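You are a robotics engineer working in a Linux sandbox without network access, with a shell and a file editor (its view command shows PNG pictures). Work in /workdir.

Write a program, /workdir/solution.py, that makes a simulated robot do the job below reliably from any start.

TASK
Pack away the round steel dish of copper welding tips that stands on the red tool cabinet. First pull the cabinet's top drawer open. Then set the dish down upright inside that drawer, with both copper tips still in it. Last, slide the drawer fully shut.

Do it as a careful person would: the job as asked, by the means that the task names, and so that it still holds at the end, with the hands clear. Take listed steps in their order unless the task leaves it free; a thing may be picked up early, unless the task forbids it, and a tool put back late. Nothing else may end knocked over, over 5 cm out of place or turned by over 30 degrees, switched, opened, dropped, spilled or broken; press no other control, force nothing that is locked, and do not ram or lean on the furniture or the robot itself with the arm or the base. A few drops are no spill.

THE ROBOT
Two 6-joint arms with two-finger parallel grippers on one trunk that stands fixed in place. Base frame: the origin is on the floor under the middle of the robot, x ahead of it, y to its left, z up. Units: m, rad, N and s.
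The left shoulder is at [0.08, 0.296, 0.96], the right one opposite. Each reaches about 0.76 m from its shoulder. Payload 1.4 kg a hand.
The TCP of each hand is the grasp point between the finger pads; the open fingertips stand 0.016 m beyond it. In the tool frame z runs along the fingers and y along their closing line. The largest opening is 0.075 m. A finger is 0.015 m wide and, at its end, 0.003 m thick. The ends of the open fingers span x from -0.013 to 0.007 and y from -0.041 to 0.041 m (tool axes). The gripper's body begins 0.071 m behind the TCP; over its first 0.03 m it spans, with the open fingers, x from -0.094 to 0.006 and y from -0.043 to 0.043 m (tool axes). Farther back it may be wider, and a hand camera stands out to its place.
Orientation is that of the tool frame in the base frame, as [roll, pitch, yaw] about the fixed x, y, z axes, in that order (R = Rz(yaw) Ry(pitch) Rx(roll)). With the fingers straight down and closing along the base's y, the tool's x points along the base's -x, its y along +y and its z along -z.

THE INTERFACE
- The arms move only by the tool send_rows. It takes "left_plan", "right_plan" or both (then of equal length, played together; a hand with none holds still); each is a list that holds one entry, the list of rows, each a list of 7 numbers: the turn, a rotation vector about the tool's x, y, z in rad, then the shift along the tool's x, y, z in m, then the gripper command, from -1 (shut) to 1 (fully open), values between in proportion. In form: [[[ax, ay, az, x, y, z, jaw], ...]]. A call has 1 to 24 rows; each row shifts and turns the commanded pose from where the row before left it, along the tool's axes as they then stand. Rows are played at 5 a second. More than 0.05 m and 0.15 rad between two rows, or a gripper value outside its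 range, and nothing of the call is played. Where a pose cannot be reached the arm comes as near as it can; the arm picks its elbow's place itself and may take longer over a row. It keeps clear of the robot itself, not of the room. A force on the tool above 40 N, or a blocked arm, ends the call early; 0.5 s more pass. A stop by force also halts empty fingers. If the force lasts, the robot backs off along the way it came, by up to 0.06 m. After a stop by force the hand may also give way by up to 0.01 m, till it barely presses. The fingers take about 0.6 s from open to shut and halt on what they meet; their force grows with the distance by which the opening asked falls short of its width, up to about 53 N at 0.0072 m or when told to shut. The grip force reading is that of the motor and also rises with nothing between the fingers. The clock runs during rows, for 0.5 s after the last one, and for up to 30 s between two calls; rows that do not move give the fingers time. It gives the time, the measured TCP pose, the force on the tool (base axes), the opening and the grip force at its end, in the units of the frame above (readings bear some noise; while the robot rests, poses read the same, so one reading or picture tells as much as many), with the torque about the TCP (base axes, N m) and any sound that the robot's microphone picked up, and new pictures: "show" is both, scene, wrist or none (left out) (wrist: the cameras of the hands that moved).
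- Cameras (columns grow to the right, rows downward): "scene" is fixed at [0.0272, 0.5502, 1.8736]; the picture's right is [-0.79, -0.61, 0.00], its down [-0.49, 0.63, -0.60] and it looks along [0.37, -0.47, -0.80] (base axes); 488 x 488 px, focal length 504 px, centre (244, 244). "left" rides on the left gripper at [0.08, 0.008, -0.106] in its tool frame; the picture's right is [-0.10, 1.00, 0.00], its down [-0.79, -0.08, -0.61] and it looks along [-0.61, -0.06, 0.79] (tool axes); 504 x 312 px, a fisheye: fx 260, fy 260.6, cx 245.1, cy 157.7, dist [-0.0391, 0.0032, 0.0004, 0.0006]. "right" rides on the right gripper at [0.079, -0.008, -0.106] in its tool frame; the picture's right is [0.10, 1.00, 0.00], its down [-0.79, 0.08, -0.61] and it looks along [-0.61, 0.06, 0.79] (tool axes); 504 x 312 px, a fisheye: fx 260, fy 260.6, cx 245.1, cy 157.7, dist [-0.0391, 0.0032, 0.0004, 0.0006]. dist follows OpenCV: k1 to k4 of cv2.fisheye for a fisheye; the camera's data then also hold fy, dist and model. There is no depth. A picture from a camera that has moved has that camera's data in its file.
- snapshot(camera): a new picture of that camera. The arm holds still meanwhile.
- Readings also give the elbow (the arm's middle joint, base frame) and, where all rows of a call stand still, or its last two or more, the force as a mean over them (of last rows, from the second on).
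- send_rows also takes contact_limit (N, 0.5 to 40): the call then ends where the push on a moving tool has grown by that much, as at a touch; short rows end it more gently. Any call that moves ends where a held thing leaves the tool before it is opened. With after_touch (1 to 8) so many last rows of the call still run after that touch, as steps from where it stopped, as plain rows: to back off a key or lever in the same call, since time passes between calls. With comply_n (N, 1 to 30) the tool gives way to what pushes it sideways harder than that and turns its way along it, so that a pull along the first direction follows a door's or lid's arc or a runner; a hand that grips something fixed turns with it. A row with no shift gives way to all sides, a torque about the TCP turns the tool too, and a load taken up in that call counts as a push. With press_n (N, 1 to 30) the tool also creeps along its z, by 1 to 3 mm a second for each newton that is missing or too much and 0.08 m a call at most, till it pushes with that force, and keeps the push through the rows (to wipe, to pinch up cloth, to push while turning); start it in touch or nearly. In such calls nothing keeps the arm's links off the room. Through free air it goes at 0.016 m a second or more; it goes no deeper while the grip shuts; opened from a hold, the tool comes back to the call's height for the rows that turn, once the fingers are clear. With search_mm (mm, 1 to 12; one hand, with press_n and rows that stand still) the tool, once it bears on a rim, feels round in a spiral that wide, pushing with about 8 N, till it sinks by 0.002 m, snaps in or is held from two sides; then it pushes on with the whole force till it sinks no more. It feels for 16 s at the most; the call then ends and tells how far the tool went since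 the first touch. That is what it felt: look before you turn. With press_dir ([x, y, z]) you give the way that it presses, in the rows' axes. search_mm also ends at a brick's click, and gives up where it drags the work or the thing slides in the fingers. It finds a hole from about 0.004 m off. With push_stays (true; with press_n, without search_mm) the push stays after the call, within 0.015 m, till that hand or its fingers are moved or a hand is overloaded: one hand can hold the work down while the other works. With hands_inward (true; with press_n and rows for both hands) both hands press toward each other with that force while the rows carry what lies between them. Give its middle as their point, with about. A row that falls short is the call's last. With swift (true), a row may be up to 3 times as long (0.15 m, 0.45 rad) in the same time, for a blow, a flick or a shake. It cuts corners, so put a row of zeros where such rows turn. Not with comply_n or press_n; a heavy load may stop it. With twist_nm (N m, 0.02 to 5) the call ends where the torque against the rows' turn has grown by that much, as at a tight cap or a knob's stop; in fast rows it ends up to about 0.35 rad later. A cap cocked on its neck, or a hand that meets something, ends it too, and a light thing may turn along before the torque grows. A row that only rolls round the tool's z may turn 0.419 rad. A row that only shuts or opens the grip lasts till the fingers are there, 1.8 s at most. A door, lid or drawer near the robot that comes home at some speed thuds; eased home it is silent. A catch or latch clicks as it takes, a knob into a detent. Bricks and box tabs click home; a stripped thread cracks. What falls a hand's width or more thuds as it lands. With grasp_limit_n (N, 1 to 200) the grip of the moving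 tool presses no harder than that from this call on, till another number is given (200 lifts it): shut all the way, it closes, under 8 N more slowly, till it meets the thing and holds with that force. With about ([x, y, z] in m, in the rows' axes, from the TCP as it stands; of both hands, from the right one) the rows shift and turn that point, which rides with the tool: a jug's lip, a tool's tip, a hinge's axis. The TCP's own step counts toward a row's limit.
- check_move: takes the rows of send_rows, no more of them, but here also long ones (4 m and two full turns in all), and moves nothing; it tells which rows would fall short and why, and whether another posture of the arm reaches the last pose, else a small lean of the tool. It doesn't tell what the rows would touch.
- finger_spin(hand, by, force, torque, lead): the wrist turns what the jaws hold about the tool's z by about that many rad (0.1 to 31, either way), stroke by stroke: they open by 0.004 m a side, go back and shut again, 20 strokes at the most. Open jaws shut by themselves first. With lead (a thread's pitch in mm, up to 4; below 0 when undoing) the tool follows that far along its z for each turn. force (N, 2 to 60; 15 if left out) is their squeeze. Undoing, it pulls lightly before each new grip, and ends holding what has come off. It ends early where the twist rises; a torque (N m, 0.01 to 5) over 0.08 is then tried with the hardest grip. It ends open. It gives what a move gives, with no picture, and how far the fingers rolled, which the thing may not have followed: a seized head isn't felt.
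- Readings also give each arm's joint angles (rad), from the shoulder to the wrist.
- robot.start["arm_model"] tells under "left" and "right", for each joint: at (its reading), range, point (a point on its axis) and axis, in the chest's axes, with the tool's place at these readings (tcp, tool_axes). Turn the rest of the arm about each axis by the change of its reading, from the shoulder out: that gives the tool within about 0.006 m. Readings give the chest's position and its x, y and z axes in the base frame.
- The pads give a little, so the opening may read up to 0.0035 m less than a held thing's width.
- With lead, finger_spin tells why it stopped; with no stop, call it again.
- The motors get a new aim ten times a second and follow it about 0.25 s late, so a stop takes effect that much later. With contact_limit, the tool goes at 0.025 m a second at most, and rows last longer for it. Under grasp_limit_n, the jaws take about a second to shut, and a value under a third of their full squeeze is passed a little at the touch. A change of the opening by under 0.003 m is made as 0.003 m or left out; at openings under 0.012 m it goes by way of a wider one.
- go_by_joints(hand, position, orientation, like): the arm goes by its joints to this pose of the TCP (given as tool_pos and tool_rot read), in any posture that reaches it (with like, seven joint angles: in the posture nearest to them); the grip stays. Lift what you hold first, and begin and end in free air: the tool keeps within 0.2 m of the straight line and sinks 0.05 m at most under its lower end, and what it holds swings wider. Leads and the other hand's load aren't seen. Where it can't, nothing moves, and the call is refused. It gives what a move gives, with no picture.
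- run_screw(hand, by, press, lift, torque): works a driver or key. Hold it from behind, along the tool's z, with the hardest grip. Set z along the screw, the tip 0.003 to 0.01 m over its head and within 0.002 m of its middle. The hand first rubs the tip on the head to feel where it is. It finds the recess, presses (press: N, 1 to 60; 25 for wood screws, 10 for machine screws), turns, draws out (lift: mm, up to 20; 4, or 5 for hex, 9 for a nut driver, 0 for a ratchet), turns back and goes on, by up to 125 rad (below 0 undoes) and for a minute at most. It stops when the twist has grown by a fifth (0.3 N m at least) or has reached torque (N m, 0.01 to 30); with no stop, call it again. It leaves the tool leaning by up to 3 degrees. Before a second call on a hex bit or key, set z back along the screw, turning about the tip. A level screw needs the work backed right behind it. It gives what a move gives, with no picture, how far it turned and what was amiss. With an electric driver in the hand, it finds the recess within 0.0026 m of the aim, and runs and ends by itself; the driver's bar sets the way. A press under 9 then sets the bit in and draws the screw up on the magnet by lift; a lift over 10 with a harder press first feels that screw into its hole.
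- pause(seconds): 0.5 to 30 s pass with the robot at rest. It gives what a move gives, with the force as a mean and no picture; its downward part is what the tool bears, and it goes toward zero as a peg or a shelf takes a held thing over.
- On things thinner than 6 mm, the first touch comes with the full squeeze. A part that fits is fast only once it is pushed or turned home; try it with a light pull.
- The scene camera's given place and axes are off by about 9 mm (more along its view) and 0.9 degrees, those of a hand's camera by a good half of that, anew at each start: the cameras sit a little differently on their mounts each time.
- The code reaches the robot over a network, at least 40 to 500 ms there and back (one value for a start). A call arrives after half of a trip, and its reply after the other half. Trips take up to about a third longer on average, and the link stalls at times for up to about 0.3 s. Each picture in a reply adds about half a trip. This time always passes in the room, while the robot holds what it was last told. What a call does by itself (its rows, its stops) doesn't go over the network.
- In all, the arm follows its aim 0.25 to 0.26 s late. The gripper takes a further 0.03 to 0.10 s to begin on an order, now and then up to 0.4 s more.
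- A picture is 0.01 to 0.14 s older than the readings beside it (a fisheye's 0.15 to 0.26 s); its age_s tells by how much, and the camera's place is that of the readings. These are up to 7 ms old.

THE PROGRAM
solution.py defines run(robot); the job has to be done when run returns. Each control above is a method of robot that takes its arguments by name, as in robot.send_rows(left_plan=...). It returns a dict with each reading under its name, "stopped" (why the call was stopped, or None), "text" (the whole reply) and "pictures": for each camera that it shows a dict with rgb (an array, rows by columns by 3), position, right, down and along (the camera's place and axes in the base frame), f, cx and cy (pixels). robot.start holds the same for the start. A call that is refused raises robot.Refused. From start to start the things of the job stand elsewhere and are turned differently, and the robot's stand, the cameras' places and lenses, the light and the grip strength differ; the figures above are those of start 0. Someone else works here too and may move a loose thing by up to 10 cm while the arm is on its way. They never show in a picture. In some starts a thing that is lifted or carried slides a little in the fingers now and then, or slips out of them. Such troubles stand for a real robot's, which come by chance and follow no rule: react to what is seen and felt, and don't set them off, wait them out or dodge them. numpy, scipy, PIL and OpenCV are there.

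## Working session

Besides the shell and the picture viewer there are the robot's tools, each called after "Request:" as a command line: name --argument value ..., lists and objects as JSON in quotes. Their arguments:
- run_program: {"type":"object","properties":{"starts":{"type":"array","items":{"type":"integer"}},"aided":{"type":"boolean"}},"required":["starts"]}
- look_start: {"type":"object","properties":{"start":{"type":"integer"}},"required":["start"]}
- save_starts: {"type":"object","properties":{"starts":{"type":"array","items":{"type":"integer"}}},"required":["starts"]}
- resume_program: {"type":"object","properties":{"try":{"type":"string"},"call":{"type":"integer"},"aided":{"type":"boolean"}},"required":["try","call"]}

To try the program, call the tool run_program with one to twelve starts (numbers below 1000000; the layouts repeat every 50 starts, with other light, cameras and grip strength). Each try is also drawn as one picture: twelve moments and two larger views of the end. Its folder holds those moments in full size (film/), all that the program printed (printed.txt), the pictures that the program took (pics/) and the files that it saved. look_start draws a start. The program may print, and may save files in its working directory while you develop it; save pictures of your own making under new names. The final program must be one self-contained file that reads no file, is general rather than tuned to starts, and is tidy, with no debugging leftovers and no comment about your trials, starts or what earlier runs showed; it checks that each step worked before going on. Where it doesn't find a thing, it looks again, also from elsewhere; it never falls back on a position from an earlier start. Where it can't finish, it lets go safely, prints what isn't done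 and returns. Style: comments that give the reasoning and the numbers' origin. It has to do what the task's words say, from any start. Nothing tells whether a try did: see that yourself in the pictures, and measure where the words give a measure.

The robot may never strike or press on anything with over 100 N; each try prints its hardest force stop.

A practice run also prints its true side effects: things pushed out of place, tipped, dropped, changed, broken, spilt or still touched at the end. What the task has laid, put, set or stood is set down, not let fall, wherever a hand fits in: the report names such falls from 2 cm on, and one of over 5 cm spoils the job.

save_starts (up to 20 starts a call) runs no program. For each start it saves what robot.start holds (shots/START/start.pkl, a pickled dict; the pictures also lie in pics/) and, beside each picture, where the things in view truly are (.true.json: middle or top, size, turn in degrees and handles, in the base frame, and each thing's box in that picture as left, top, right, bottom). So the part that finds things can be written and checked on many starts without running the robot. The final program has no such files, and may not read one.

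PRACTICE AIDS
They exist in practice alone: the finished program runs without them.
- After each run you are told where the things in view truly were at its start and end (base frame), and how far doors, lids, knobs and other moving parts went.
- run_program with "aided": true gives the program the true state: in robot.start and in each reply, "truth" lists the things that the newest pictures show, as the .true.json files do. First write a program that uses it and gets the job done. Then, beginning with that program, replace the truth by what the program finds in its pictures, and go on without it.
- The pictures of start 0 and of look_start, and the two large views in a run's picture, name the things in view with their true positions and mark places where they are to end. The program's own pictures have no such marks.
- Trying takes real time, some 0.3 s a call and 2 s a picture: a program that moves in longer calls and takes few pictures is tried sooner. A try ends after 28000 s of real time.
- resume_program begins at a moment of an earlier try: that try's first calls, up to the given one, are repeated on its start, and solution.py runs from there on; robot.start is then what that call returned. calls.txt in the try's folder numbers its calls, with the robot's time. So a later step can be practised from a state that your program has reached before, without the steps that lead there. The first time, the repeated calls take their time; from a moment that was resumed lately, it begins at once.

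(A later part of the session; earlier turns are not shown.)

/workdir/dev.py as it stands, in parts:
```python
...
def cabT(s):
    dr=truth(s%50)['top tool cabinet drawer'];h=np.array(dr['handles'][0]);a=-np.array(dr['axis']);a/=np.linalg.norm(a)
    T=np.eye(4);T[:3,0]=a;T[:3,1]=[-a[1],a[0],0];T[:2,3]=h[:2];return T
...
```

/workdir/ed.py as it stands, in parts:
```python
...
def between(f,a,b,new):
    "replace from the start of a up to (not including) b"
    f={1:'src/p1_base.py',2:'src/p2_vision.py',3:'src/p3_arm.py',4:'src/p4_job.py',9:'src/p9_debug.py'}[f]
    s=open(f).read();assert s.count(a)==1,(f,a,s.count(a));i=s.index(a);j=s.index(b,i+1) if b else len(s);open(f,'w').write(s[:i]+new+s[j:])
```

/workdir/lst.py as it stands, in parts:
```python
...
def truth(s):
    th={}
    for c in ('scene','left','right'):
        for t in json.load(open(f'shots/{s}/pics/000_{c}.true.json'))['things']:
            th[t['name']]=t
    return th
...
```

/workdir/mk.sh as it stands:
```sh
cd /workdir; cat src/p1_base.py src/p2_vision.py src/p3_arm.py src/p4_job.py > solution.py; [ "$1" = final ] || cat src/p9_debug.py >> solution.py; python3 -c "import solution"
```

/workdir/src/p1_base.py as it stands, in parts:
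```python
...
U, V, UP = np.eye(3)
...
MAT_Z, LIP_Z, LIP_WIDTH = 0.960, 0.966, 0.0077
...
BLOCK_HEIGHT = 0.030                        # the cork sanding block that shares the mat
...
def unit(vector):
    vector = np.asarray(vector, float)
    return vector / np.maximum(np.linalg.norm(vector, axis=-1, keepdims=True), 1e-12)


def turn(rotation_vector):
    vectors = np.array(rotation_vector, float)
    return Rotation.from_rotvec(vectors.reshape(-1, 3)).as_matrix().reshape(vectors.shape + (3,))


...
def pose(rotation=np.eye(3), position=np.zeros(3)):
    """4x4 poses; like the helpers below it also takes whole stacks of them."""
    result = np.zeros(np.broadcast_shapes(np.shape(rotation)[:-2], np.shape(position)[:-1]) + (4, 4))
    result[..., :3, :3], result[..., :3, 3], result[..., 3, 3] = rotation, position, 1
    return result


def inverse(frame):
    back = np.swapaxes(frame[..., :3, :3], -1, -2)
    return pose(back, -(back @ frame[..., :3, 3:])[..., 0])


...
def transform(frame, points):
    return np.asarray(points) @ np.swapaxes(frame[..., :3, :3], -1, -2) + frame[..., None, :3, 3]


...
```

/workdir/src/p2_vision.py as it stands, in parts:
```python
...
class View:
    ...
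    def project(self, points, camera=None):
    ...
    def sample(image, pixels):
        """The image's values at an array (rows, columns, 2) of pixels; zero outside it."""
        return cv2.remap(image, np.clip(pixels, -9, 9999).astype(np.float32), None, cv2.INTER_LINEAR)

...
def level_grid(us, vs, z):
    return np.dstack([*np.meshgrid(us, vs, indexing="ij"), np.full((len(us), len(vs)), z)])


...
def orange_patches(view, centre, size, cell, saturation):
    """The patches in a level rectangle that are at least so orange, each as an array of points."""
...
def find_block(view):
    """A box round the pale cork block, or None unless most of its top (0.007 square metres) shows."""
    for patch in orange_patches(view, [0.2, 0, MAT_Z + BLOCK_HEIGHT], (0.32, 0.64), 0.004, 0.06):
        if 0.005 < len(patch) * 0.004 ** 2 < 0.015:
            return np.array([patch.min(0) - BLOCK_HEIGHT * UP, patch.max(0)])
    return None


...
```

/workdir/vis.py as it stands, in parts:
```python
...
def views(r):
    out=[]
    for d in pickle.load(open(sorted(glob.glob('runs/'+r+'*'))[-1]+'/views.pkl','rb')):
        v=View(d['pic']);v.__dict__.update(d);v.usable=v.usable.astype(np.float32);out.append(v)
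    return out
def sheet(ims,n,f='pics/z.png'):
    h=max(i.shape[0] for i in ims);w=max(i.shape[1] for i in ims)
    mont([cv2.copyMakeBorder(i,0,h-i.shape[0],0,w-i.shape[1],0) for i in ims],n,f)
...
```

```bash
cd /workdir && cat dev.py; cat ed.py; cat lg.sh; ls runs | tail -30; ls runs/040_*252*; cat t17.py; ls shots | wc -l; cat shots/2/pics/*scene*.true.json | head -c 2500
```

```text
import pickle,json,glob,numpy as np,cv2
from lst import truth
def start(s): return pickle.load(open(f'shots/{s}/start.pkl','rb'))
def cabT(s):
    dr=truth(s%50)['top tool cabinet drawer'];h=np.array(dr['handles'][0]);a=-np.array(dr['axis']);a/=np.linalg.norm(a)
    T=np.eye(4);T[:3,0]=a;T[:3,1]=[-a[1],a[0],0];T[:2,3]=h[:2];return T
def camT(p):
    T=np.eye(4);R=np.c_[p['right'],p['down'],p['along']];u,_,v=np.linalg.svd(R);T[:3,:3]=u@v;T[:3,3]=p['position'];return T
def ap(T,P): return np.asarray(P)@T[:3,:3].T+T[:3,3]
def proj(p,P,T=None):
    Q=ap(np.linalg.inv(camT(p) if T is None else T),P)
    if p.get('model')=='fisheye':
        r=np.hypot(Q[...,0],Q[...,1])+1e-12;t=np.arctan2(r,Q[...,2]);k=p['dist'];t2=t*t
        s=t*(1+t2*(k[0]+t2*(k[1]+t2*(k[2]+t2*k[3]))))/r
    else: s=1/np.maximum(Q[...,2],1e-6)
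    return np.stack([p['cx']+p['f']*s*Q[...,0],p['cy']+p.get('fy',p['f'])*s*Q[...,1]],-1)
def rect(p,T,z,u=(-.1,.6),v=(-.45,.45),res=.002,C=None):
    U,V=np.meshgrid(np.arange(u[1],u[0],-res),np.arange(v[1],v[0],-res),indexing='ij')
    px=proj(p,ap(T,np.stack([U,V,U*0+z],-1)),C).astype(np.float32)
    return cv2.remap(p['rgb'][:,:,::-1].copy(),px[...,0],px[...,1],cv2.INTER_CUBIC)
def loadpic(f):
    p=json.load(open(f[:-4]+'.json'));p['rgb']=cv2.imread(f)[:,:,::-1].copy();return p
def mont(ims,n,f):
    ims=list(ims)
    while len(ims)%n: ims.append(ims[0]*0)
    cv2.imwrite(f,np.vstack([np.hstack(ims[i:i+n]) for i in range(0,len(ims),n)]))
def sub(f,a,b):
    f={1:'src/p1_base.py',2:'src/p2_vision.py',3:'src/p3_arm.py',4:'src/p4_job.py',9:'src/p9_debug.py'}[f]
    s=open(f).read();assert s.count(a)==1,(f,a,s.count(a));open(f,'w').write(s.replace(a,b))
def between(f,a,b,new):
    "replace from the start of a up to (not including) b"
    f={1:'src/p1_base.py',2:'src/p2_vision.py',3:'src/p3_arm.py',4:'src/p4_job.py',9:'src/p9_debug.py'}[f]
    s=open(f).read();assert s.count(a)==1,(f,a,s.count(a));i=s.index(a);j=s.index(b,i+1) if b else len(s);open(f,'w').write(s[:i]+new+s[j:])
# sh lg.sh run from_t to_t : compact log
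awk -v a=$2 -v b=$3 '/^   \./{t=substr($3,2)+0} t>=a&&t<=b' runs/$1*/log.txt | grep -v 'support 0.[01]\|support 0.2[0-7]' | sed 's/mount.*//; s/  */ /g; s/stopped in row [0-9]* ([a-z]* hand)://' | cut -c1-${4:-120}
034_start169
034_start180
034_start193
034_start197
035_start163
036_start163
037_start151
038_start123
038_start150
038_start151
038_start154
038_start159
038_start164
039_start150
039_start201
039_start213
039_start217
040_start250
040_start251
040_start252
040_start253
040_start255
040_start256
040_start257
040_start258
040_start260
040_start261
040_start262
040_start265
041_start260
calls.txt
film
film.png
log.txt
pics
printed.txt
solution.py
views.pkl
# true vs false support on logged views, for variants of dish_support
from vis import *
import vis,multiprocessing as mp
def mk(mode):
  def dish_support(view, directions, dishes):
    cameras = inverse(dishes) @ view.pose
    rim, rt = ring(RIM_RADIUS, RIM_Z, 48);floor, ft = ring(BOWL_RADIUS, BOWL_Z, 24)
    sight = cameras[:, None, :3, 3] - floor
    over_rim = floor + sight * (RIM_Z - BOWL_Z) / np.maximum(sight[..., 2:], 1e-3)
    ins = np.linalg.norm(over_rim[..., :2], axis=-1) < RIM_RADIUS - 0.003
    P=np.r_[rim,floor];T=np.r_[rt,ft]
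    pixels=view.project(P,cameras);x,y=np.moveaxis(unit(view.project(P+.001*T,cameras)-pixels),-1,0)
    w=np.c_[np.ones((len(ins),48)),ins]*view.sample(view.usable,pixels)
    e=np.dstack([y*y-x*x,-2*x*y]);seen=view.sample(directions,pixels);el=unit(cameras[:, :3, 3] - RIM_Z * UP)[:, 2]
    n=w.sum(1)+1e-6
    if mode==0: return ((seen*e).sum(2)*w).sum(1)/60*ramp(el,.1,.28)
    e=(e-(e*w[...,None]).sum(1,keepdims=True)/n[:,None,None])*w[...,None]
    s=(seen*e).sum((1,2));m=(e**2).sum((1,2))
    if mode==1: return s/60
    if mode==2: return s/np.sqrt(60*np.maximum(m,15))
    if mode==3: return s/np.sqrt(60*np.maximum(m,15))*ramp(el,.1,.28)
  return dish_support
def job(d):
    out=[];s=int(d.split('start')[1]);C=cabT(s)
    p=[x for x in truth(s%50) if 'dish' in x['name']][0]['centre'] if not isinstance(truth(s%50),dict) else truth(s%50)['steel parts dish']['centre']
    p=transform(inverse(C),[p])[0];held=False
    for v in views(d[5:]):
        if not v.fits: continue
        if v.fisheye is not None and v.opening<.02: held=True;continue
        b=max(v.fits,key=lambda f:f[1])
        if held and b[0][2,3]>.92: continue
        q=b[0][:3,3] if held or np.linalg.norm((b[0][:3,3]-p)[:2])<.035 else np.r_[p[:2],MAT_Z]
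        l=.2 if v.fisheye is None else 1;doubt=[.02*l,.02*l,.001,.004,.004,.003*l]
        P=standing_poses((FRONT + 0.01, BACK - 0.05), (-0.29, 0.29), MAT_Z);P=P[np.linalg.norm(P[:,:3,3]-q,axis=1)>.06]
        r=[]
        for m in range(1):
            r+=[fit_dish(v,pose(position=q),doubt)[1],fit_dish(v,seek_dish(v,P),doubt)[1],held or np.linalg.norm(seek_dish(v,standing_poses((FRONT + 0.01, BACK - 0.05), (-0.29, 0.29), MAT_Z))[:3,3]-q)<.03]
        out.append([s,v.n,v.fisheye is None,held,v.shows(q+ring(RIM_RADIUS,RIM_Z,48)[0]).mean()]+r)
    return out
if __name__=='__main__':
    cv2.setNumThreads(1)
    R=np.array(sum(mp.Pool(4).map(job,sorted(sum((glob.glob('runs/%s*'%r) for r in sys.argv[1:]),[]))),[]),float);np.save('t17.npy',R)
    np.set_printoptions(precision=2)
    for sc in (0,1):
        A=R[R[:,2]==sc];B=A[A[:,4]>.4]
        for m in range(1): print(sc,m,len(B),'true',np.percentile(B[:,5+2*m],[0,1,3,10,50]),'false',np.percentile(A[:,6+2*m],[50,90,97,99,100]),'lost',(B[:,5+2*m]<B[:,6+2*m]).sum())
    np.set_printoptions(suppress=True);print(R[(R[:,5]<.38)|(R[:,6]>.27)|(R[:,7]==0)])
50
{"time_s": 0.0, "things": [{"name": "top tool cabinet drawer", "centre": [0.814, 0.206, 0.872], "handles": [[0.699, 0.091, 0.912]], "moves": "slides", "axis": [-0.71, -0.71, 0.0], "now": 0.0, "shut_open": [0.0, 0.375], "box": [109, 127, 160, 346]}, {"name": "steel parts dish", "centre": [0.774, 0.174, 0.981], "size": [0.15, 0.146, 0.042], "yaw": -45.0, "tilt": 0, "foot_top_z": [0.96, 1.002], "box": [38, 181, 114, 244]}, {"name": "parts bin", "centre": [0.368, 0.65, 0.86], "size": [0.15, 0.235, 0.125], "yaw": -49.0, "tilt": 0, "foot_top_z": [0.798, 0.923], "handles": [[0.282, 0.574, 0.863]]}, {"name": "sanding block", "centre": [0.658, 0.332, 0.975], "size": [0.11, 0.062, 0.03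], "yaw": 45.0, "tilt": 0, "foot_top_z": [0.96, 0.99]}]}
```

```bash
cd /workdir && cat > t18.py <<'E'
from vis import *
import multiprocessing as mp
def job(d):
    s=int(d.split('start')[1]);C=cabT(s);T=truth(s%50)
    b=T.get('sanding block')
    if b:
        c=transform(inverse(C),[b['centre']])[0];yaw=np.radians(b['yaw'])-np.arctan2(C[1,0],C[0,0])
        h=np.abs(turn(yaw*UP)[:2,:2])@(np.array(b['size'][:2])/2);tb=np.r_[c[:2]-h,c[:2]+h]
    else: tb=None
    o=[]
    for v in views(d[5:]):
        if not v.fits or (v.fisheye is not None and v.opening<.02): continue
        r=find_block(v)
        if r is None:
            if v.fisheye is None: o.append('S-')
            continue
        el=np.degrees(np.arcsin(unit(v.pose[:3,3]-r.mean(0)-.015*UP)[2]))
        e=np.r_[r[0,:2],r[1,:2]]-(tb if tb is not None else 0)
        o.append(('S' if v.fisheye is None else 'h%d:%.0f'%(v.n,el))+('ok' if np.abs(e).max()<.025 else str((e*1e3).round().astype(int)).replace('  ',' ')))
    return '%d %s '%(s,None if tb is None else (tb*1e3).round().astype(int))+' '.join(o)
if __name__=='__main__':
    cv2.setNumThreads(1)
    print('\n'.join(mp.Pool(4).map(job,sorted(sum((glob.glob('runs/%s*'%r) for r in sys.argv[1:]),[])))))
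E
python3 - <<'E'
from ed import *
between(2,'def find_block','def count_tips','''def find_block(view):
    """A box round the pale cork block, or None unless most of its top (0.007 square metres) shows
    from well above: a grazing view would stretch it."""
    for patch in orange_patches(view, [0.2, 0, MAT_Z + BLOCK_HEIGHT], (0.32, 0.64), 0.004, 0.06):
        on_mat = np.abs(patch[:, 1]).max() < 0.31
        steep = unit(view.pose[:3, 3] - patch.mean(0))[2] > 0.5
        if on_mat and steep and 0.005 < len(patch) * 0.004 ** 2 < 0.015:
            return np.array([patch.min(0) - BLOCK_HEIGHT * UP, patch.max(0)])
    return None


''')
E
python3 t18.py 031 034 040
```

```text
121 [ 87 169 197 231] S[ 1 -25 -1  5]
122 [ 87 169 197 231] Sok h8:41ok
123 [ 86 168 196 230] Sok
124 [ 87 169 197 231] S[-31 -29 -37  1]
125 [ 86 168 196 230] S[ 2 -44  4 -2] h7:71ok h8:70[ 2 -16 -28 -14]
126 [ 87 169 197 231] Sok
127 [ 86 168 196 230] Sok h12:60ok h13:59ok
128 [ 87 169 197 231] Sok
129 [ 86 168 196 230] S[-14 -32  0 -2] h7:47ok
130 [ 87 169 197 231] S-
131 [ 87 169 197 231] S[-39 -25 -13  1]
133 [ 86 168 196 230] S[-30 -36  0  2]
150 [ 87 169 197 231] S[ -3 -29  3  1]
151 None S[ 72 172 188 256] S[ 72 172 188 256] h16:41[ 68 172 192 236]
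152 [ 86 168 196 230] Sok
154 [ 86 168 196 230] Sok
159 [ 86 168 196 230] S[-46 -12  0  2]
163 [ 87 169 197 231] S[-35 -9 -1  1]
164 [ 86 168 196 230] S[ 2 -28  0  2]
167 [ 86 168 196 230] S[-26 -12  0  2]
169 [ 87 169 197 231] S[ -3 -29  3  1]
180 [ 87 169 197 231] S[ -7 -33 -1 -3]
193 [ 86 168 196 230] S[ -2 -28  0  2]
197 [ 86 168 196 230] S-
250 [ 87 169 197 231] S- S-
251 None S[ 72 172 196 256] S[ 72 172 196 256]
252 [ 86 168 196 230] S- S- h13:44[-14 20  0 34] h14:44[-14 20  0 34]
253 [ 87 169 197 231] S[ 1 -25 -1  1] S[ 1 -25 -1  1] h7:43ok h8:43ok
255 [ 87 169 197 231] S[ -7 -37  3  1] S[ -7 -41 -1  1]
256 [ 87 169 197 231] S- S-
257 [ 86 168 196 230] Sok Sok h7:69ok
258 [ 87 169 197 231] Sok Sok h7:50ok h8:45ok
260 [ 87 169 197 231] S[-39 -25 -5 -3] S[-39 -25 -5 -3] h13:57ok S[-39 -25 -5 -3]
261 [ 87 169 197 231] Sok Sok
262 [ 87 169 197 231] S[ 1 -25 -1 -3] S[ 1 -25 -1 -3] h7:47ok h8:46ok
265 [ 86 168 196 230] S[-34 -32  0 -2] S[-34 -32  0 -2]
```

```bash
cd /workdir && cat > t19.py <<'E'
from vis import *
ims=[]
for r in ['040_start250','040_start252','040_start256','031_start130','034_start197','040_start265']:
    v=[v for v in views(r) if v.fisheye is None and v.fits][-1]
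    grid=np.array([0.2,0,MAT_Z+BLOCK_HEIGHT])+level_grid(np.arange(-.16,.16,.001),np.arange(-.32,.32,.001),0)
    im=v.sample(v.rgb,v.project(grid))[:,:,::-1].astype(np.uint8).copy()
    for p in orange_patches(v,[0.2,0,MAT_Z+BLOCK_HEIGHT],(.32,.64),.004,.06):
        for q in p[::3]: cv2.circle(im,(int((q[1]+.32)*1e3),int((q[0]-.04)*1e3)),0,(0,255,0),-1)
        if len(p)>30: print(r,len(p)*16e-6,(p.min(0)*1e3)[:2],(p.max(0)*1e3)[:2])
    c=v.sample(v.rgb,v.project(np.array([[[.14,.2,.99],[.3,0,.96]]])));print(c)
    ims.append(im)
sheet(ims,2)
E
python3 t19.py
```

```text
040_start250 0.001168 [ 48. 300.] [176. 316.]
040_start250 0.01312 [ 88. 116.] [200. 232.]
040_start250 0.002304 [192. 300.] [356. 316.]
[[[229.7 175.8 118.7]
  [ 71.9  68.7  64.8]]]
040_start252 0.010879999999999999 [ 40. 156.] [196. 232.]
040_start252 0.000496 [ 76. -28.] [92. -4.]
040_start252 0.0019039999999999999 [ 328. -224.] [ 356. -160.]
[[[237.8 186.6 122.8]
  [ 91.9  78.7  69.2]]]
040_start256 0.039168 [ 40. 172.] [312. 316.]
040_start256 0.0006079999999999999 [64. 72.] [116.  96.]
[[[206.8 176.8 134.8]
  [ 61.7  55.9  51. ]]]
031_start130 0.004079999999999999 [ 40. 304.] [356. 316.]
031_start130 0.000848 [108. 164.] [140. 204.]
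031_start130 0.003776 [140. 168.] [200. 236.]
[[[68.  66.5 65. ]
  [56.2 55.3 54.3]]]
034_start197 0.020272 [ 84. 168.] [280. 316.]
[[[221.8 173.5 117.7]
  [ 65.3  63.6  60.9]]]
040_start265 0.012223999999999999 [ 52. 136.] [196. 228.]
[[[141.1  95.2  40.9]
  [ 71.   68.3  62.8]]]
```

View /workdir/pics/z.png

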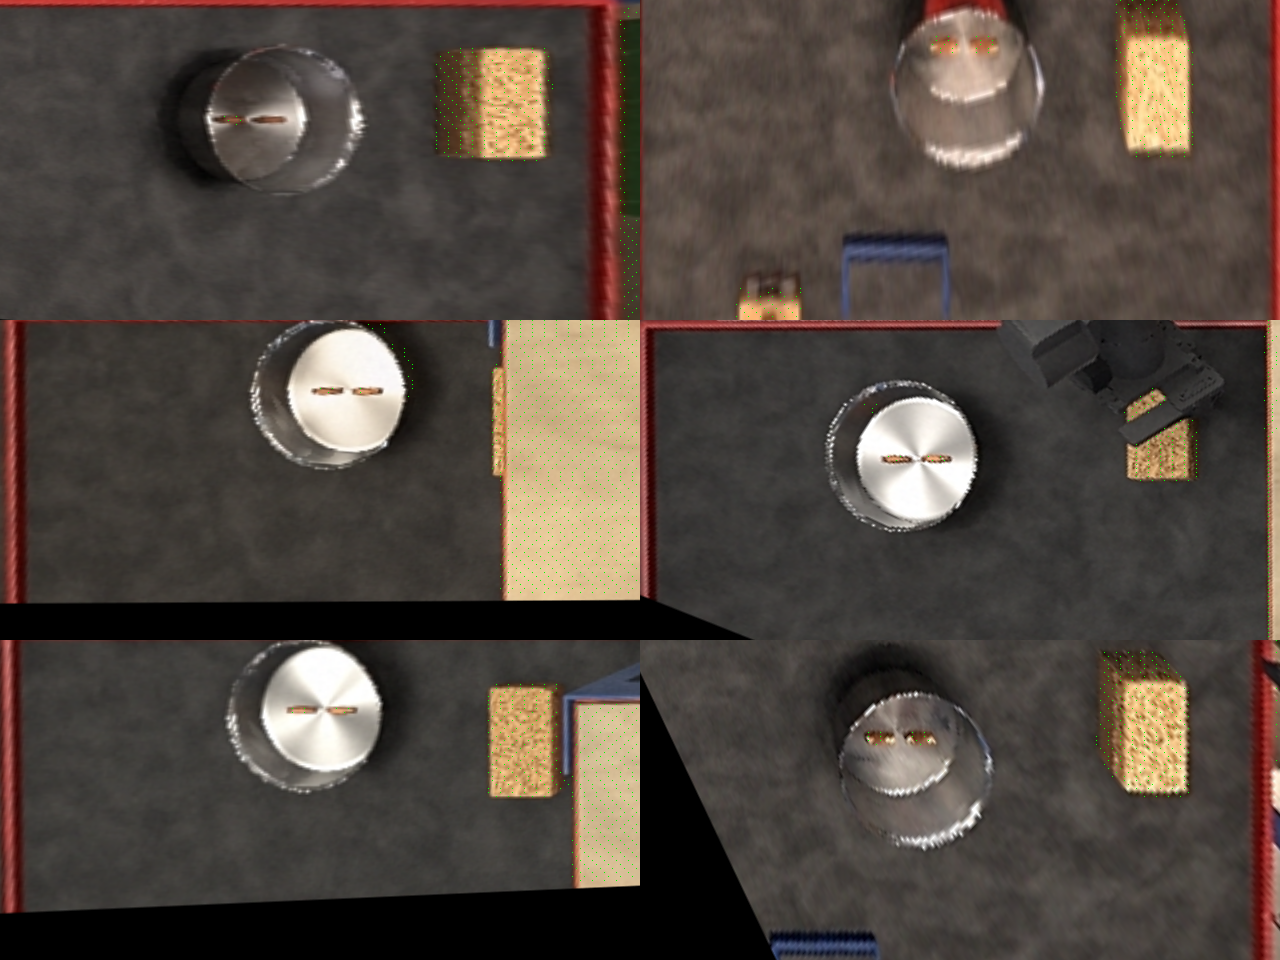

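```bash
cd /workdir && python3 - <<'E'
from ed import *
between(2,'def find_block','def count_tips','''def find_block(view):
    """A box round the pale cork block, or None unless most of it shows (it covers 0.007 square metres)."""
    eye = view.pose[:3, 3]
    for top in orange_patches(view, [0.2, 0, MAT_Z + BLOCK_HEIGHT], (0.32, 0.64), 0.004, 0.06):
        # The patch takes in the block's sides: the block is where it overlaps its own shadow on the mat.
        shadow = top + (top - eye) * BLOCK_HEIGHT / (eye[2] - top[0, 2])
        outline = np.array([np.maximum(top.min(0), shadow.min(0)), np.minimum(top.max(0), shadow.max(0))])
        length, width, _ = np.maximum(outline[1] - outline[0], 0)
        if np.abs(top[:, 1]).max() < 0.31 and len(top) * 0.004 ** 2 > 0.005 and 0.005 < length * width < 0.015:
            return np.sort(outline, axis=0)
    return None


''')
E
python3 t18.py 031 034 040
```

```text
121 [ 87 169 197 231] Sok
122 [ 87 169 197 231] Sok h8:39ok
123 [ 86 168 196 230] Sok
124 [ 87 169 197 231] S-
125 [ 86 168 196 230] Sok h7:71ok
126 [ 87 169 197 231] Sok
127 [ 86 168 196 230] Sok h12:59ok h13:58ok
128 [ 87 169 197 231] Sok
129 [ 86 168 196 230] Sok h7:45ok
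130 [ 87 169 197 231] S-
131 [ 87 169 197 231] Sok
133 [ 86 168 196 230] Sok
150 [ 87 169 197 231] Sok
151 None S[ 89 172 188 229] h6:17[ 91 167 196 224] S[ 89 172 188 229] h8:15[ 89 166 196 220] h9:16[ 89 172 196 224] h11:16[ 89 172 196 224] h12:17[ 92 172 196 228] h13:12[ 58 161 192 248] h15:17[ 93 167 196 228] h16:39[ 92 172 192 229] h18:20[ 92 173 192 224]
152 [ 86 168 196 230] Sok
154 [ 86 168 196 230] Sok
159 [ 86 168 196 230] Sok
163 [ 87 169 197 231] Sok
164 [ 86 168 196 230] Sok
167 [ 86 168 196 230] Sok
169 [ 87 169 197 231] Sok
180 [ 87 169 197 231] Sok
193 [ 86 168 196 230] Sok
197 [ 86 168 196 230] S-
250 [ 87 169 197 231] Sok Sok
251 None S[ 87 172 196 234] S[ 87 172 196 234] h7:20[ 90 170 196 232] h8:19[ 89 172 196 232] h11:19[ 90 175 196 236]
252 [ 86 168 196 230] Sok Sok h13:43[ 5 23 0 34] h14:42[ 5 24 0 34]
253 [ 87 169 197 231] Sok Sok h7:42ok h8:42ok
255 [ 87 169 197 231] Sok Sok
256 [ 87 169 197 231] S- S-
257 [ 86 168 196 230] Sok Sok
258 [ 87 169 197 231] Sok Sok h7:49ok h8:44ok
260 [ 87 169 197 231] Sok Sok h13:56ok Sok
261 [ 87 169 197 231] Sok Sok
262 [ 87 169 197 231] Sok Sok h7:46ok h8:44ok
265 [ 86 168 196 230] Sok Sok
```

```bash
cd /workdir && sh mk.sh
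```

```text
(no output)
```

Request:
run_program --starts '[252,260,284,289,266,268,270,285,286,287,288,290]'

```text
start 252: the program ran to its end; ended at 173 s after 118 calls; force stops 0; side effects: none; picture: runs/042_start252/film.png
truly, at the start (base frame, m): top tool cabinet drawer middle [0.814, 0.206, 0.872], slid to 0.0 (shut 0.0, open 0.375); steel parts dish middle [0.774, 0.174, 0.981], turned -45.0 degrees; parts bin middle [0.368, 0.65, 0.86], turned -49.0 degrees; sanding block middle [0.658, 0.332, 0.975], turned 45.0 degrees
truly, at the end (base frame, m): top tool cabinet drawer middle [0.814, 0.206, 0.872], slid to -0.0 (shut 0.0, open 0.375); steel parts dish middle [0.803, 0.244, 0.873], turned -67.0 degrees; sanding block middle [0.658, 0.332, 0.975], turned 45.0 degrees
truly, parts that move: top tool cabinet drawer slides from 0 (shut) to 375 (open) mm: 0 at the start, 0 to 272.1 on the way, -0 at the end; second tool cabinet drawer slides from 0 (shut) to 375 (open) mm: 0 at the start, 0 to 0 on the way, 0 at the end; third tool cabinet drawer slides from 0 (shut) to 375 (open) mm: 0 at the start, 0 to 0 on the way, 0 at the end; fourth tool cabinet drawer slides from 0 (shut) to 375 (open) mm: 0 at the start, 0 to 0 on the way, 0 at the end
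Done: the dish stands in the shut top drawer with both tips in it.

start 260: the program ran to its end; ended at 98 s after 57 calls; force stops 0; side effects: tip was pushed out of place; tip was pushed out of place; tip dish was dropped, not set down; picture: runs/042_start260/film.png
truly, at the start (base frame, m): top tool cabinet drawer middle [0.743, 0.135, 0.872], slid to 0.0 (shut 0.0, open 0.375); steel parts dish middle [0.653, 0.153, 0.981], turned -45.0 degrees; sanding block middle [0.587, 0.262, 0.975], turned 45.0 degrees; parts bin middle [0.297, 0.579, 0.86], turned -49.0 degrees; new contact tip middle [0.639, 0.168, 0.977], turned -45.0 degrees; new contact tip middle [0.667, 0.139, 0.977], turned -45.0 degrees
truly, at the end (base frame, m): top tool cabinet drawer middle [0.743, 0.135, 0.872], slid to -0.0 (shut 0.0, open 0.375); steel parts dish middle [0.732, 0.255, 0.873], turned -71.0 degrees; sanding block middle [0.587, 0.262, 0.975], turned 45.0 degrees
truly, parts that move: top tool cabinet drawer slides from 0 (shut) to 375 (open) mm: 0 at the start, 0 to 268.5 on the way, -0 at the end; second tool cabinet drawer slides from 0 (shut) to 375 (open) mm: 0 at the start, 0 to 0 on the way, 0 at the end; third tool cabinet drawer slides from 0 (shut) to 375 (open) mm: 0 at the start, 0 to 0 on the way, 0 at the end; fourth tool cabinet drawer slides from 0 (shut) to 375 (open) mm: 0 at the start, 0 to 0 on the way, 0 at the end
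Done: the dish stands in the shut top drawer with both tips in it.

start 284: the simulator could not run this start; take another

start 289: the program ran to its end; ended at 9 s after 2 calls; force stops 0; side effects: none; picture: runs/042_start289/film.png
truly, at the start (base frame, m): top tool cabinet drawer middle [0.33, 0.671, 0.872], slid to 0.0 (shut 0.0, open 0.375); steel parts dish middle [0.38, 0.69, 0.981], turned 0.0 degrees; second tool cabinet drawer middle [0.33, 0.671, 0.779], slid to 0.0 (shut 0.0, open 0.375); third tool cabinet drawer middle [0.33, 0.671, 0.685], slid to 0.0 (shut 0.0, open 0.375)
truly, at the end (base frame, m): top tool cabinet drawer middle [0.33, 0.671, 0.872], slid to 0.0 (shut 0.0, open 0.375); steel parts dish middle [0.38, 0.69, 0.981], turned 0.0 degrees
truly, parts that move: top tool cabinet drawer slides from 0 (shut) to 375 (open) mm: 0 at the start, 0 to 0 on the way, 0 at the end; second tool cabinet drawer slides from 0 (shut) to 375 (open) mm: 0 at the start, 0 to 0 on the way, 0 at the end; third tool cabinet drawer slides from 0 (shut) to 375 (open) mm: 0 at the start, 0 to 0 on the way, 0 at the end
Not done: pull the top drawer open; set the dish down in it with both tips; slide the drawer shut (the robot's own beam lets the drawer out by 0.12 m only, too little for the dish).

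start 266: the program ran to its end; ended at 114 s after 77 calls; force stops 0; side effects: none; picture: runs/042_start266/film.png
truly, at the start (base frame, m): top tool cabinet drawer middle [0.673, 0.277, 0.872], slid to 0.0 (shut 0.0, open 0.375); steel parts dish middle [0.609, 0.268, 0.981], turned -45.0 degrees; sanding block middle [0.516, 0.403, 0.975], turned 45.0 degrees; new contact tip middle [0.595, 0.282, 0.977], turned -45.0 degrees; new contact tip middle [0.623, 0.254, 0.977], turned -45.0 degrees; vice handle middle [0.698, -0.532, 0.928], turned to 0.0 degrees (shut 0.0, open 8640.0); second tool cabinet drawer middle [0.673, 0.277, 0.779], slid to 0.0 (shut 0.0, open 0.375); third tool cabinet drawer middle [0.673, 0.277, 0.685], slid to 0.0 (shut 0.0, open 0.375); vice jaw middle [0.821, -0.409, 0.912], slid to 0.0 (shut 0.0, open 0.096)
truly, at the end (base frame, m): top tool cabinet drawer middle [0.673, 0.277, 0.872], slid to 0.0 (shut 0.0, open 0.375); steel parts dish middle [0.735, 0.236, 0.873], turned -86.0 degrees; sanding block middle [0.516, 0.403, 0.975], turned 45.0 degrees; new contact tip middle [0.736, 0.216, 0.87], turned -86.0 degrees; new contact tip middle [0.733, 0.256, 0.87], turned -86.0 degrees; second tool cabinet drawer middle [0.673, 0.277, 0.779], slid to 0.0 (shut 0.0, open 0.375)
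truly, parts that move: top tool cabinet drawer slides from 0 (shut) to 375 (open) mm: 0 at the start, 0 to 262 on the way, 0 at the end; vice handle turns from 0 (shut) to 8640 (open) degrees: 0 at the start, 0 to 0 on the way, 0 at the end; second tool cabinet drawer slides from 0 (shut) to 375 (open) mm: 0 at the start, 0 to 0 on the way, 0 at the end; third tool cabinet drawer slides from 0 (shut) to 375 (open) mm: 0 at the start, 0 to 0 on the way, 0 at the end; vice jaw slides from 0 (shut) to 96 (open) mm: 0 at the start, 0 to 0 on the way, 0 at the end; fourth tool cabinet drawer slides from 0 (shut) to 375 (open) mm: 0 at the start, 0 to 0 on the way, 0 at the end
Done: the dish stands in the shut top drawer with both tips in it.

start 268: the program ran to its end; ended at 130 s after 75 calls; force stops 0; side effects: none; picture: runs/042_start268/film.png
truly, at the start (base frame, m): top tool cabinet drawer middle [0.673, 0.206, 0.872], slid to 0.0 (shut 0.0, open 0.375); steel parts dish middle [0.619, 0.187, 0.981], turned -45.0 degrees; sanding block middle [0.516, 0.332, 0.975], turned 45.0 degrees; new contact tip middle [0.605, 0.201, 0.977], turned -45.0 degrees; new contact tip middle [0.634, 0.173, 0.977], turned -45.0 degrees; second tool cabinet drawer middle [0.673, 0.206, 0.779], slid to 0.0 (shut 0.0, open 0.375); ink pad middle [0.853, 0.321, 0.966], turned -45.0 degrees; third tool cabinet drawer middle [0.673, 0.206, 0.685], slid to 0.0 (shut 0.0, open 0.375); vice handle middle [0.698, -0.603, 0.928], turned to 0.0 degrees (shut 0.0, open 8640.0)
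truly, at the end (base frame, m): top tool cabinet drawer middle [0.673, 0.206, 0.872], slid to 0.0 (shut 0.0, open 0.375); steel parts dish middle [0.693, 0.204, 0.873], turned -62.0 degrees; sanding block middle [0.516, 0.332, 0.975], turned 45.0 degrees; new contact tip middle [0.684, 0.222, 0.87], turned -62.0 degrees; new contact tip middle [0.703, 0.187, 0.87], turned -61.0 degrees
truly, parts that move: top tool cabinet drawer slides from 0 (shut) to 375 (open) mm: 0 at the start, 0 to 267.8 on the way, 0 at the end; second tool cabinet drawer slides from 0 (shut) to 375 (open) mm: 0 at the start, 0 to 0 on the way, 0 at the end; third tool cabinet drawer slides from 0 (shut) to 375 (open) mm: 0 at the start, 0 to 0 on the way, 0 at the end; vice handle turns from 0 (shut) to 8640 (open) degrees: 0 at the start, 0 to 0 on the way, 0 at the end; fourth tool cabinet drawer slides from 0 (shut) to 375 (open) mm: 0 at the start, 0 to 0 on the way, 0 at the end
Done: the dish stands in the shut top drawer with both tips in it.

start 270: the program ran to its end; ended at 109 s after 69 calls; force stops 0; side effects: none; picture: runs/042_start270/film.png
truly, at the start (base frame, m): top tool cabinet drawer middle [0.637, 0.241, 0.872], slid to 0.0 (shut 0.0, open 0.375); steel parts dish middle [0.656, 0.15, 0.981], turned -45.0 degrees; sanding block middle [0.481, 0.368, 0.975], turned 45.0 degrees; new contact tip middle [0.642, 0.164, 0.977], turned -45.0 degrees; new contact tip middle [0.67, 0.136, 0.977], turned -45.0 degrees; second tool cabinet drawer middle [0.637, 0.241, 0.779], slid to 0.0 (shut 0.0, open 0.375); vice handle middle [0.663, -0.568, 0.928], turned to 0.0 degrees (shut 0.0, open 8640.0); third tool cabinet drawer middle [0.637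, 0.241, 0.685], slid to 0.0 (shut 0.0, open 0.375); ink pad middle [0.89, 0.284, 0.966], turned -45.0 degrees; vice jaw middle [0.786, -0.444, 0.912], slid to 0.0 (shut 0.0, open 0.096)
truly, at the end (base frame, m): top tool cabinet drawer middle [0.637, 0.241, 0.872], slid to 0.0 (shut 0.0, open 0.375); steel parts dish middle [0.661, 0.199, 0.873], turned -62.0 degrees; sanding block middle [0.481, 0.368, 0.975], turned 45.0 degrees; new contact tip middle [0.652, 0.218, 0.87], turned -60.0 degrees; new contact tip middle [0.674, 0.185, 0.87], turned -56.0 degrees; second tool cabinet drawer middle [0.637, 0.241, 0.779], slid to 0.0 (shut 0.0, open 0.375)
truly, parts that move: top tool cabinet drawer slides from 0 (shut) to 375 (open) mm: 0 at the start, 0 to 209 on the way, 0 at the end; second tool cabinet drawer slides from 0 (shut) to 375 (open) mm: 0 at the start, 0 to 0 on the way, 0 at the end; vice handle turns from 0 (shut) to 8640 (open) degrees: 0 at the start, 0 to 0 on the way, 0 at the end; third tool cabinet drawer slides from 0 (shut) to 375 (open) mm: 0 at the start, 0 to 0 on the way, 0 at the end; vice jaw slides from 0 (shut) to 96 (open) mm: 0 at the start, 0 to 0 on the way, 0 at the end; fourth tool cabinet drawer slides from 0 (shut) to 375 (open) mm: 0 at the start, 0 to 0 on the way, 0 at the end
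Done: the dish stands in the shut top drawer with both tips in it.

start 285: the program ran to its end; ended at 185 s after 113 calls; force stops 0; side effects: tip was pushed out of place; picture: runs/042_start285/film.png
truly, at the start (base frame, m): top tool cabinet drawer middle [0.673, 0.206, 0.872], slid to 0.0 (shut 0.0, open 0.375); steel parts dish middle [0.716, 0.179, 0.981], turned -45.0 degrees; sanding block middle [0.516, 0.332, 0.975], turned 45.0 degrees; new contact tip middle [0.702, 0.193, 0.977], turned -45.0 degrees; new contact tip middle [0.73, 0.165, 0.977], turned -45.0 degrees; second tool cabinet drawer middle [0.673, 0.206, 0.779], slid to 0.0 (shut 0.0, open 0.375); third tool cabinet drawer middle [0.673, 0.206, 0.685], slid to 0.0 (shut 0.0, open 0.375); vice handle middle [0.698, -0.603, 0.928], turned to 0.0 degrees (shut 0.0, open 8640.0)
truly, at the end (base frame, m): top tool cabinet drawer middle [0.673, 0.206, 0.872], slid to 0.0 (shut 0.0, open 0.375); steel parts dish middle [0.686, 0.208, 0.873], turned -67.0 degrees; sanding block middle [0.516, 0.332, 0.975], turned 45.0 degrees; new contact tip middle [0.677, 0.185, 0.87], turned -74.0 degrees; new contact tip middle [0.677, 0.219, 0.87], turned -82.0 degrees
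truly, parts that move: top tool cabinet drawer slides from 0 (shut) to 375 (open) mm: 0 at the start, 0 to 262 on the way, 0 at the end; second tool cabinet drawer slides from 0 (shut) to 375 (open) mm: 0 at the start, 0 to 0 on the way, 0 at the end; third tool cabinet drawer slides from 0 (shut) to 375 (open) mm: 0 at the start, 0 to 0 on the way, 0 at the end; vice handle turns from 0 (shut) to 8640 (open) degrees: 0 at the start, 0 to 0 on the way, 0 at the end; fourth tool cabinet drawer slides from 0 (shut) to 375 (open) mm: 0 at the start, 0 to 0 on the way, 0 at the end
Done: the dish stands in the shut top drawer with both tips in it.

start 286: the program ran to its end; ended at 199 s after 115 calls; force stops 0; side effects: none; picture: runs/042_start286/film.png
truly, at the start (base frame, m): top tool cabinet drawer middle [0.673, 0.206, 0.872], slid to 0.0 (shut 0.0, open 0.375); steel parts dish middle [0.7, 0.106, 0.981], turned -45.0 degrees; sanding block middle [0.516, 0.332, 0.975], turned 45.0 degrees; new contact tip middle [0.686, 0.12, 0.977], turned -45.0 degrees; new contact tip middle [0.714, 0.092, 0.977], turned -45.0 degrees; second tool cabinet drawer middle [0.673, 0.206, 0.779], slid to 0.0 (shut 0.0, open 0.375); third tool cabinet drawer middle [0.673, 0.206, 0.685], slid to 0.0 (shut 0.0, open 0.375); vice handle middle [0.698, -0.603, 0.928], turned to 0.0 degrees (shut 0.0, open 8640.0)
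truly, at the end (base frame, m): top tool cabinet drawer middle [0.673, 0.206, 0.872], slid to 0.0 (shut 0.0, open 0.375); steel parts dish middle [0.689, 0.197, 0.873], turned -58.0 degrees; sanding block middle [0.516, 0.332, 0.975], turned 45.0 degrees; new contact tip middle [0.662, 0.202, 0.869], turned -71.0 degrees; new contact tip middle [0.656, 0.23, 0.869], turned -65.0 degrees
truly, parts that move: top tool cabinet drawer slides from 0 (shut) to 375 (open) mm: 0 at the start, 0 to 261.9 on the way, 0 at the end; second tool cabinet drawer slides from 0 (shut) to 375 (open) mm: 0 at the start, 0 to 0 on the way, 0 at the end; third tool cabinet drawer slides from 0 (shut) to 375 (open) mm: 0 at the start, 0 to 0 on the way, 0 at the end; vice handle turns from 0 (shut) to 8640 (open) degrees: 0 at the start, 0 to 0 on the way, 0 at the end; fourth tool cabinet drawer slides from 0 (shut) to 375 (open) mm: 0 at the start, 0 to 0 on the way, 0 at the end
Done: the dish stands in the shut top drawer with both tips in it.

start 287: the program ran to its end; ended at 122 s after 71 calls; force stops 0; side effects: none; picture: runs/042_start287/film.png
truly, at the start (base frame, m): top tool cabinet drawer middle [0.673, 0.206, 0.872], slid to 0.0 (shut 0.0, open 0.375); steel parts dish middle [0.694, 0.156, 0.981], turned -45.0 degrees; sanding block middle [0.516, 0.332, 0.975], turned 45.0 degrees; new contact tip middle [0.68, 0.17, 0.977], turned -45.0 degrees; new contact tip middle [0.708, 0.142, 0.977], turned -45.0 degrees; second tool cabinet drawer middle [0.673, 0.206, 0.779], slid to 0.0 (shut 0.0, open 0.375); third tool cabinet drawer middle [0.673, 0.206, 0.685], slid to 0.0 (shut 0.0, open 0.375); vice handle middle [0.698, -0.603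, 0.928], turned to 0.0 degrees (shut 0.0, open 8640.0); ink pad middle [0.927, 0.291, 0.966], turned -45.0 degrees
truly, at the end (base frame, m): top tool cabinet drawer middle [0.673, 0.206, 0.872], slid to 0.0 (shut 0.0, open 0.375); steel parts dish middle [0.683, 0.212, 0.873], turned -63.0 degrees; sanding block middle [0.516, 0.332, 0.975], turned 45.0 degrees; new contact tip middle [0.674, 0.231, 0.87], turned -63.0 degrees; new contact tip middle [0.691, 0.195, 0.87], turned -62.0 degrees; second tool cabinet drawer middle [0.673, 0.206, 0.779], slid to 0.0 (shut 0.0, open 0.375)
truly, parts that move: top tool cabinet drawer slides from 0 (shut) to 375 (open) mm: 0 at the start, 0 to 262 on the way, 0 at the end; second tool cabinet drawer slides from 0 (shut) to 375 (open) mm: 0 at the start, 0 to 0 on the way, 0 at the end; third tool cabinet drawer slides from 0 (shut) to 375 (open) mm: 0 at the start, 0 to 0 on the way, 0 at the end; vice handle turns from 0 (shut) to 8640 (open) degrees: 0 at the start, 0 to 0 on the way, 0 at the end; fourth tool cabinet drawer slides from 0 (shut) to 375 (open) mm: 0 at the start, 0 to 0 on the way, 0 at the end
Done: the dish stands in the shut top drawer with both tips in it.

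start 288: the program ran to its end; ended at 132 s after 79 calls; force stops 0; side effects: none; picture: runs/042_start288/film.png
truly, at the start (base frame, m): top tool cabinet drawer middle [0.673, 0.206, 0.872], slid to 0.0 (shut 0.0, open 0.375); steel parts dish middle [0.63, 0.176, 0.981], turned -45.0 degrees; sanding block middle [0.516, 0.332, 0.975], turned 45.0 degrees; new contact tip middle [0.616, 0.19, 0.977], turned -45.0 degrees; new contact tip middle [0.644, 0.162, 0.977], turned -45.0 degrees; second tool cabinet drawer middle [0.673, 0.206, 0.779], slid to 0.0 (shut 0.0, open 0.375); ink pad middle [0.863, 0.31, 0.966], turned -45.0 degrees; third tool cabinet drawer middle [0.673, 0.206, 0.685], slid to 0.0 (shut 0.0, open 0.375); vice handle middle [0.698, -0.603, 0.928], turned to 0.0 degrees (shut 0.0, open 8640.0)
truly, at the end (base frame, m): top tool cabinet drawer middle [0.673, 0.206, 0.872], slid to 0.0 (shut 0.0, open 0.375); steel parts dish middle [0.738, 0.147, 0.873], turned -65.0 degrees; sanding block middle [0.516, 0.332, 0.975], turned 45.0 degrees; new contact tip middle [0.732, 0.165, 0.87], turned -63.0 degrees; vice handle middle [0.698, -0.603, 0.928], turned to 0.0 degrees (shut 0.0, open 8640.0); second tool cabinet drawer middle [0.673, 0.206, 0.779], slid to 0.0 (shut 0.0, open 0.375); new contact tip middle [0.748, 0.13, 0.87], turned -65.0 degrees
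truly, parts that move: top tool cabinet drawer slides from 0 (shut) to 375 (open) mm: 0 at the start, 0 to 263.5 on the way, 0 at the end; second tool cabinet drawer slides from 0 (shut) to 375 (open) mm: 0 at the start, 0 to 0 on the way, 0 at the end; third tool cabinet drawer slides from 0 (shut) to 375 (open) mm: 0 at the start, 0 to 0 on the way, 0 at the end; vice handle turns from 0 (shut) to 8640 (open) degrees: 0 at the start, 0 to 0 on the way, 0 at the end; fourth tool cabinet drawer slides from 0 (shut) to 375 (open) mm: 0 at the start, 0 to 0 on the way, 0 at the end
Done: the dish stands in the shut top drawer with both tips in it.

start 290: the program ran to its end; ended at 156 s after 78 calls; force stops 0; side effects: none; picture: runs/042_start290/film.png
truly, at the start (base frame, m): top tool cabinet drawer middle [0.743, 0.135, 0.872], slid to 0.0 (shut 0.0, open 0.375); steel parts dish middle [0.686, 0.12, 0.981], turned -45.0 degrees; sanding block middle [0.587, 0.262, 0.975], turned 45.0 degrees; parts bin middle [0.297, 0.579, 0.86], turned -49.0 degrees; new contact tip middle [0.672, 0.134, 0.977], turned -45.0 degrees; new contact tip middle [0.7, 0.106, 0.977], turned -45.0 degrees
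truly, at the end (base frame, m): top tool cabinet drawer middle [0.743, 0.135, 0.872], slid to 0.0 (shut 0.0, open 0.375); steel parts dish middle [0.725, 0.175, 0.873], turned -58.0 degrees; sanding block middle [0.587, 0.262, 0.975], turned 45.0 degrees
truly, parts that move: top tool cabinet drawer slides from 0 (shut) to 375 (open) mm: 0 at the start, 0 to 269.2 on the way, 0 at the end; second tool cabinet drawer slides from 0 (shut) to 375 (open) mm: 0 at the start, 0 to 0 on the way, 0 at the end; third tool cabinet drawer slides from 0 (shut) to 375 (open) mm: 0 at the start, 0 to 0 on the way, 0 at the end; fourth tool cabinet drawer slides from 0 (shut) to 375 (open) mm: 0 at the start, 0 to 0 on the way, 0 at the end
Done: the dish stands in the shut top drawer with both tips in it.
```

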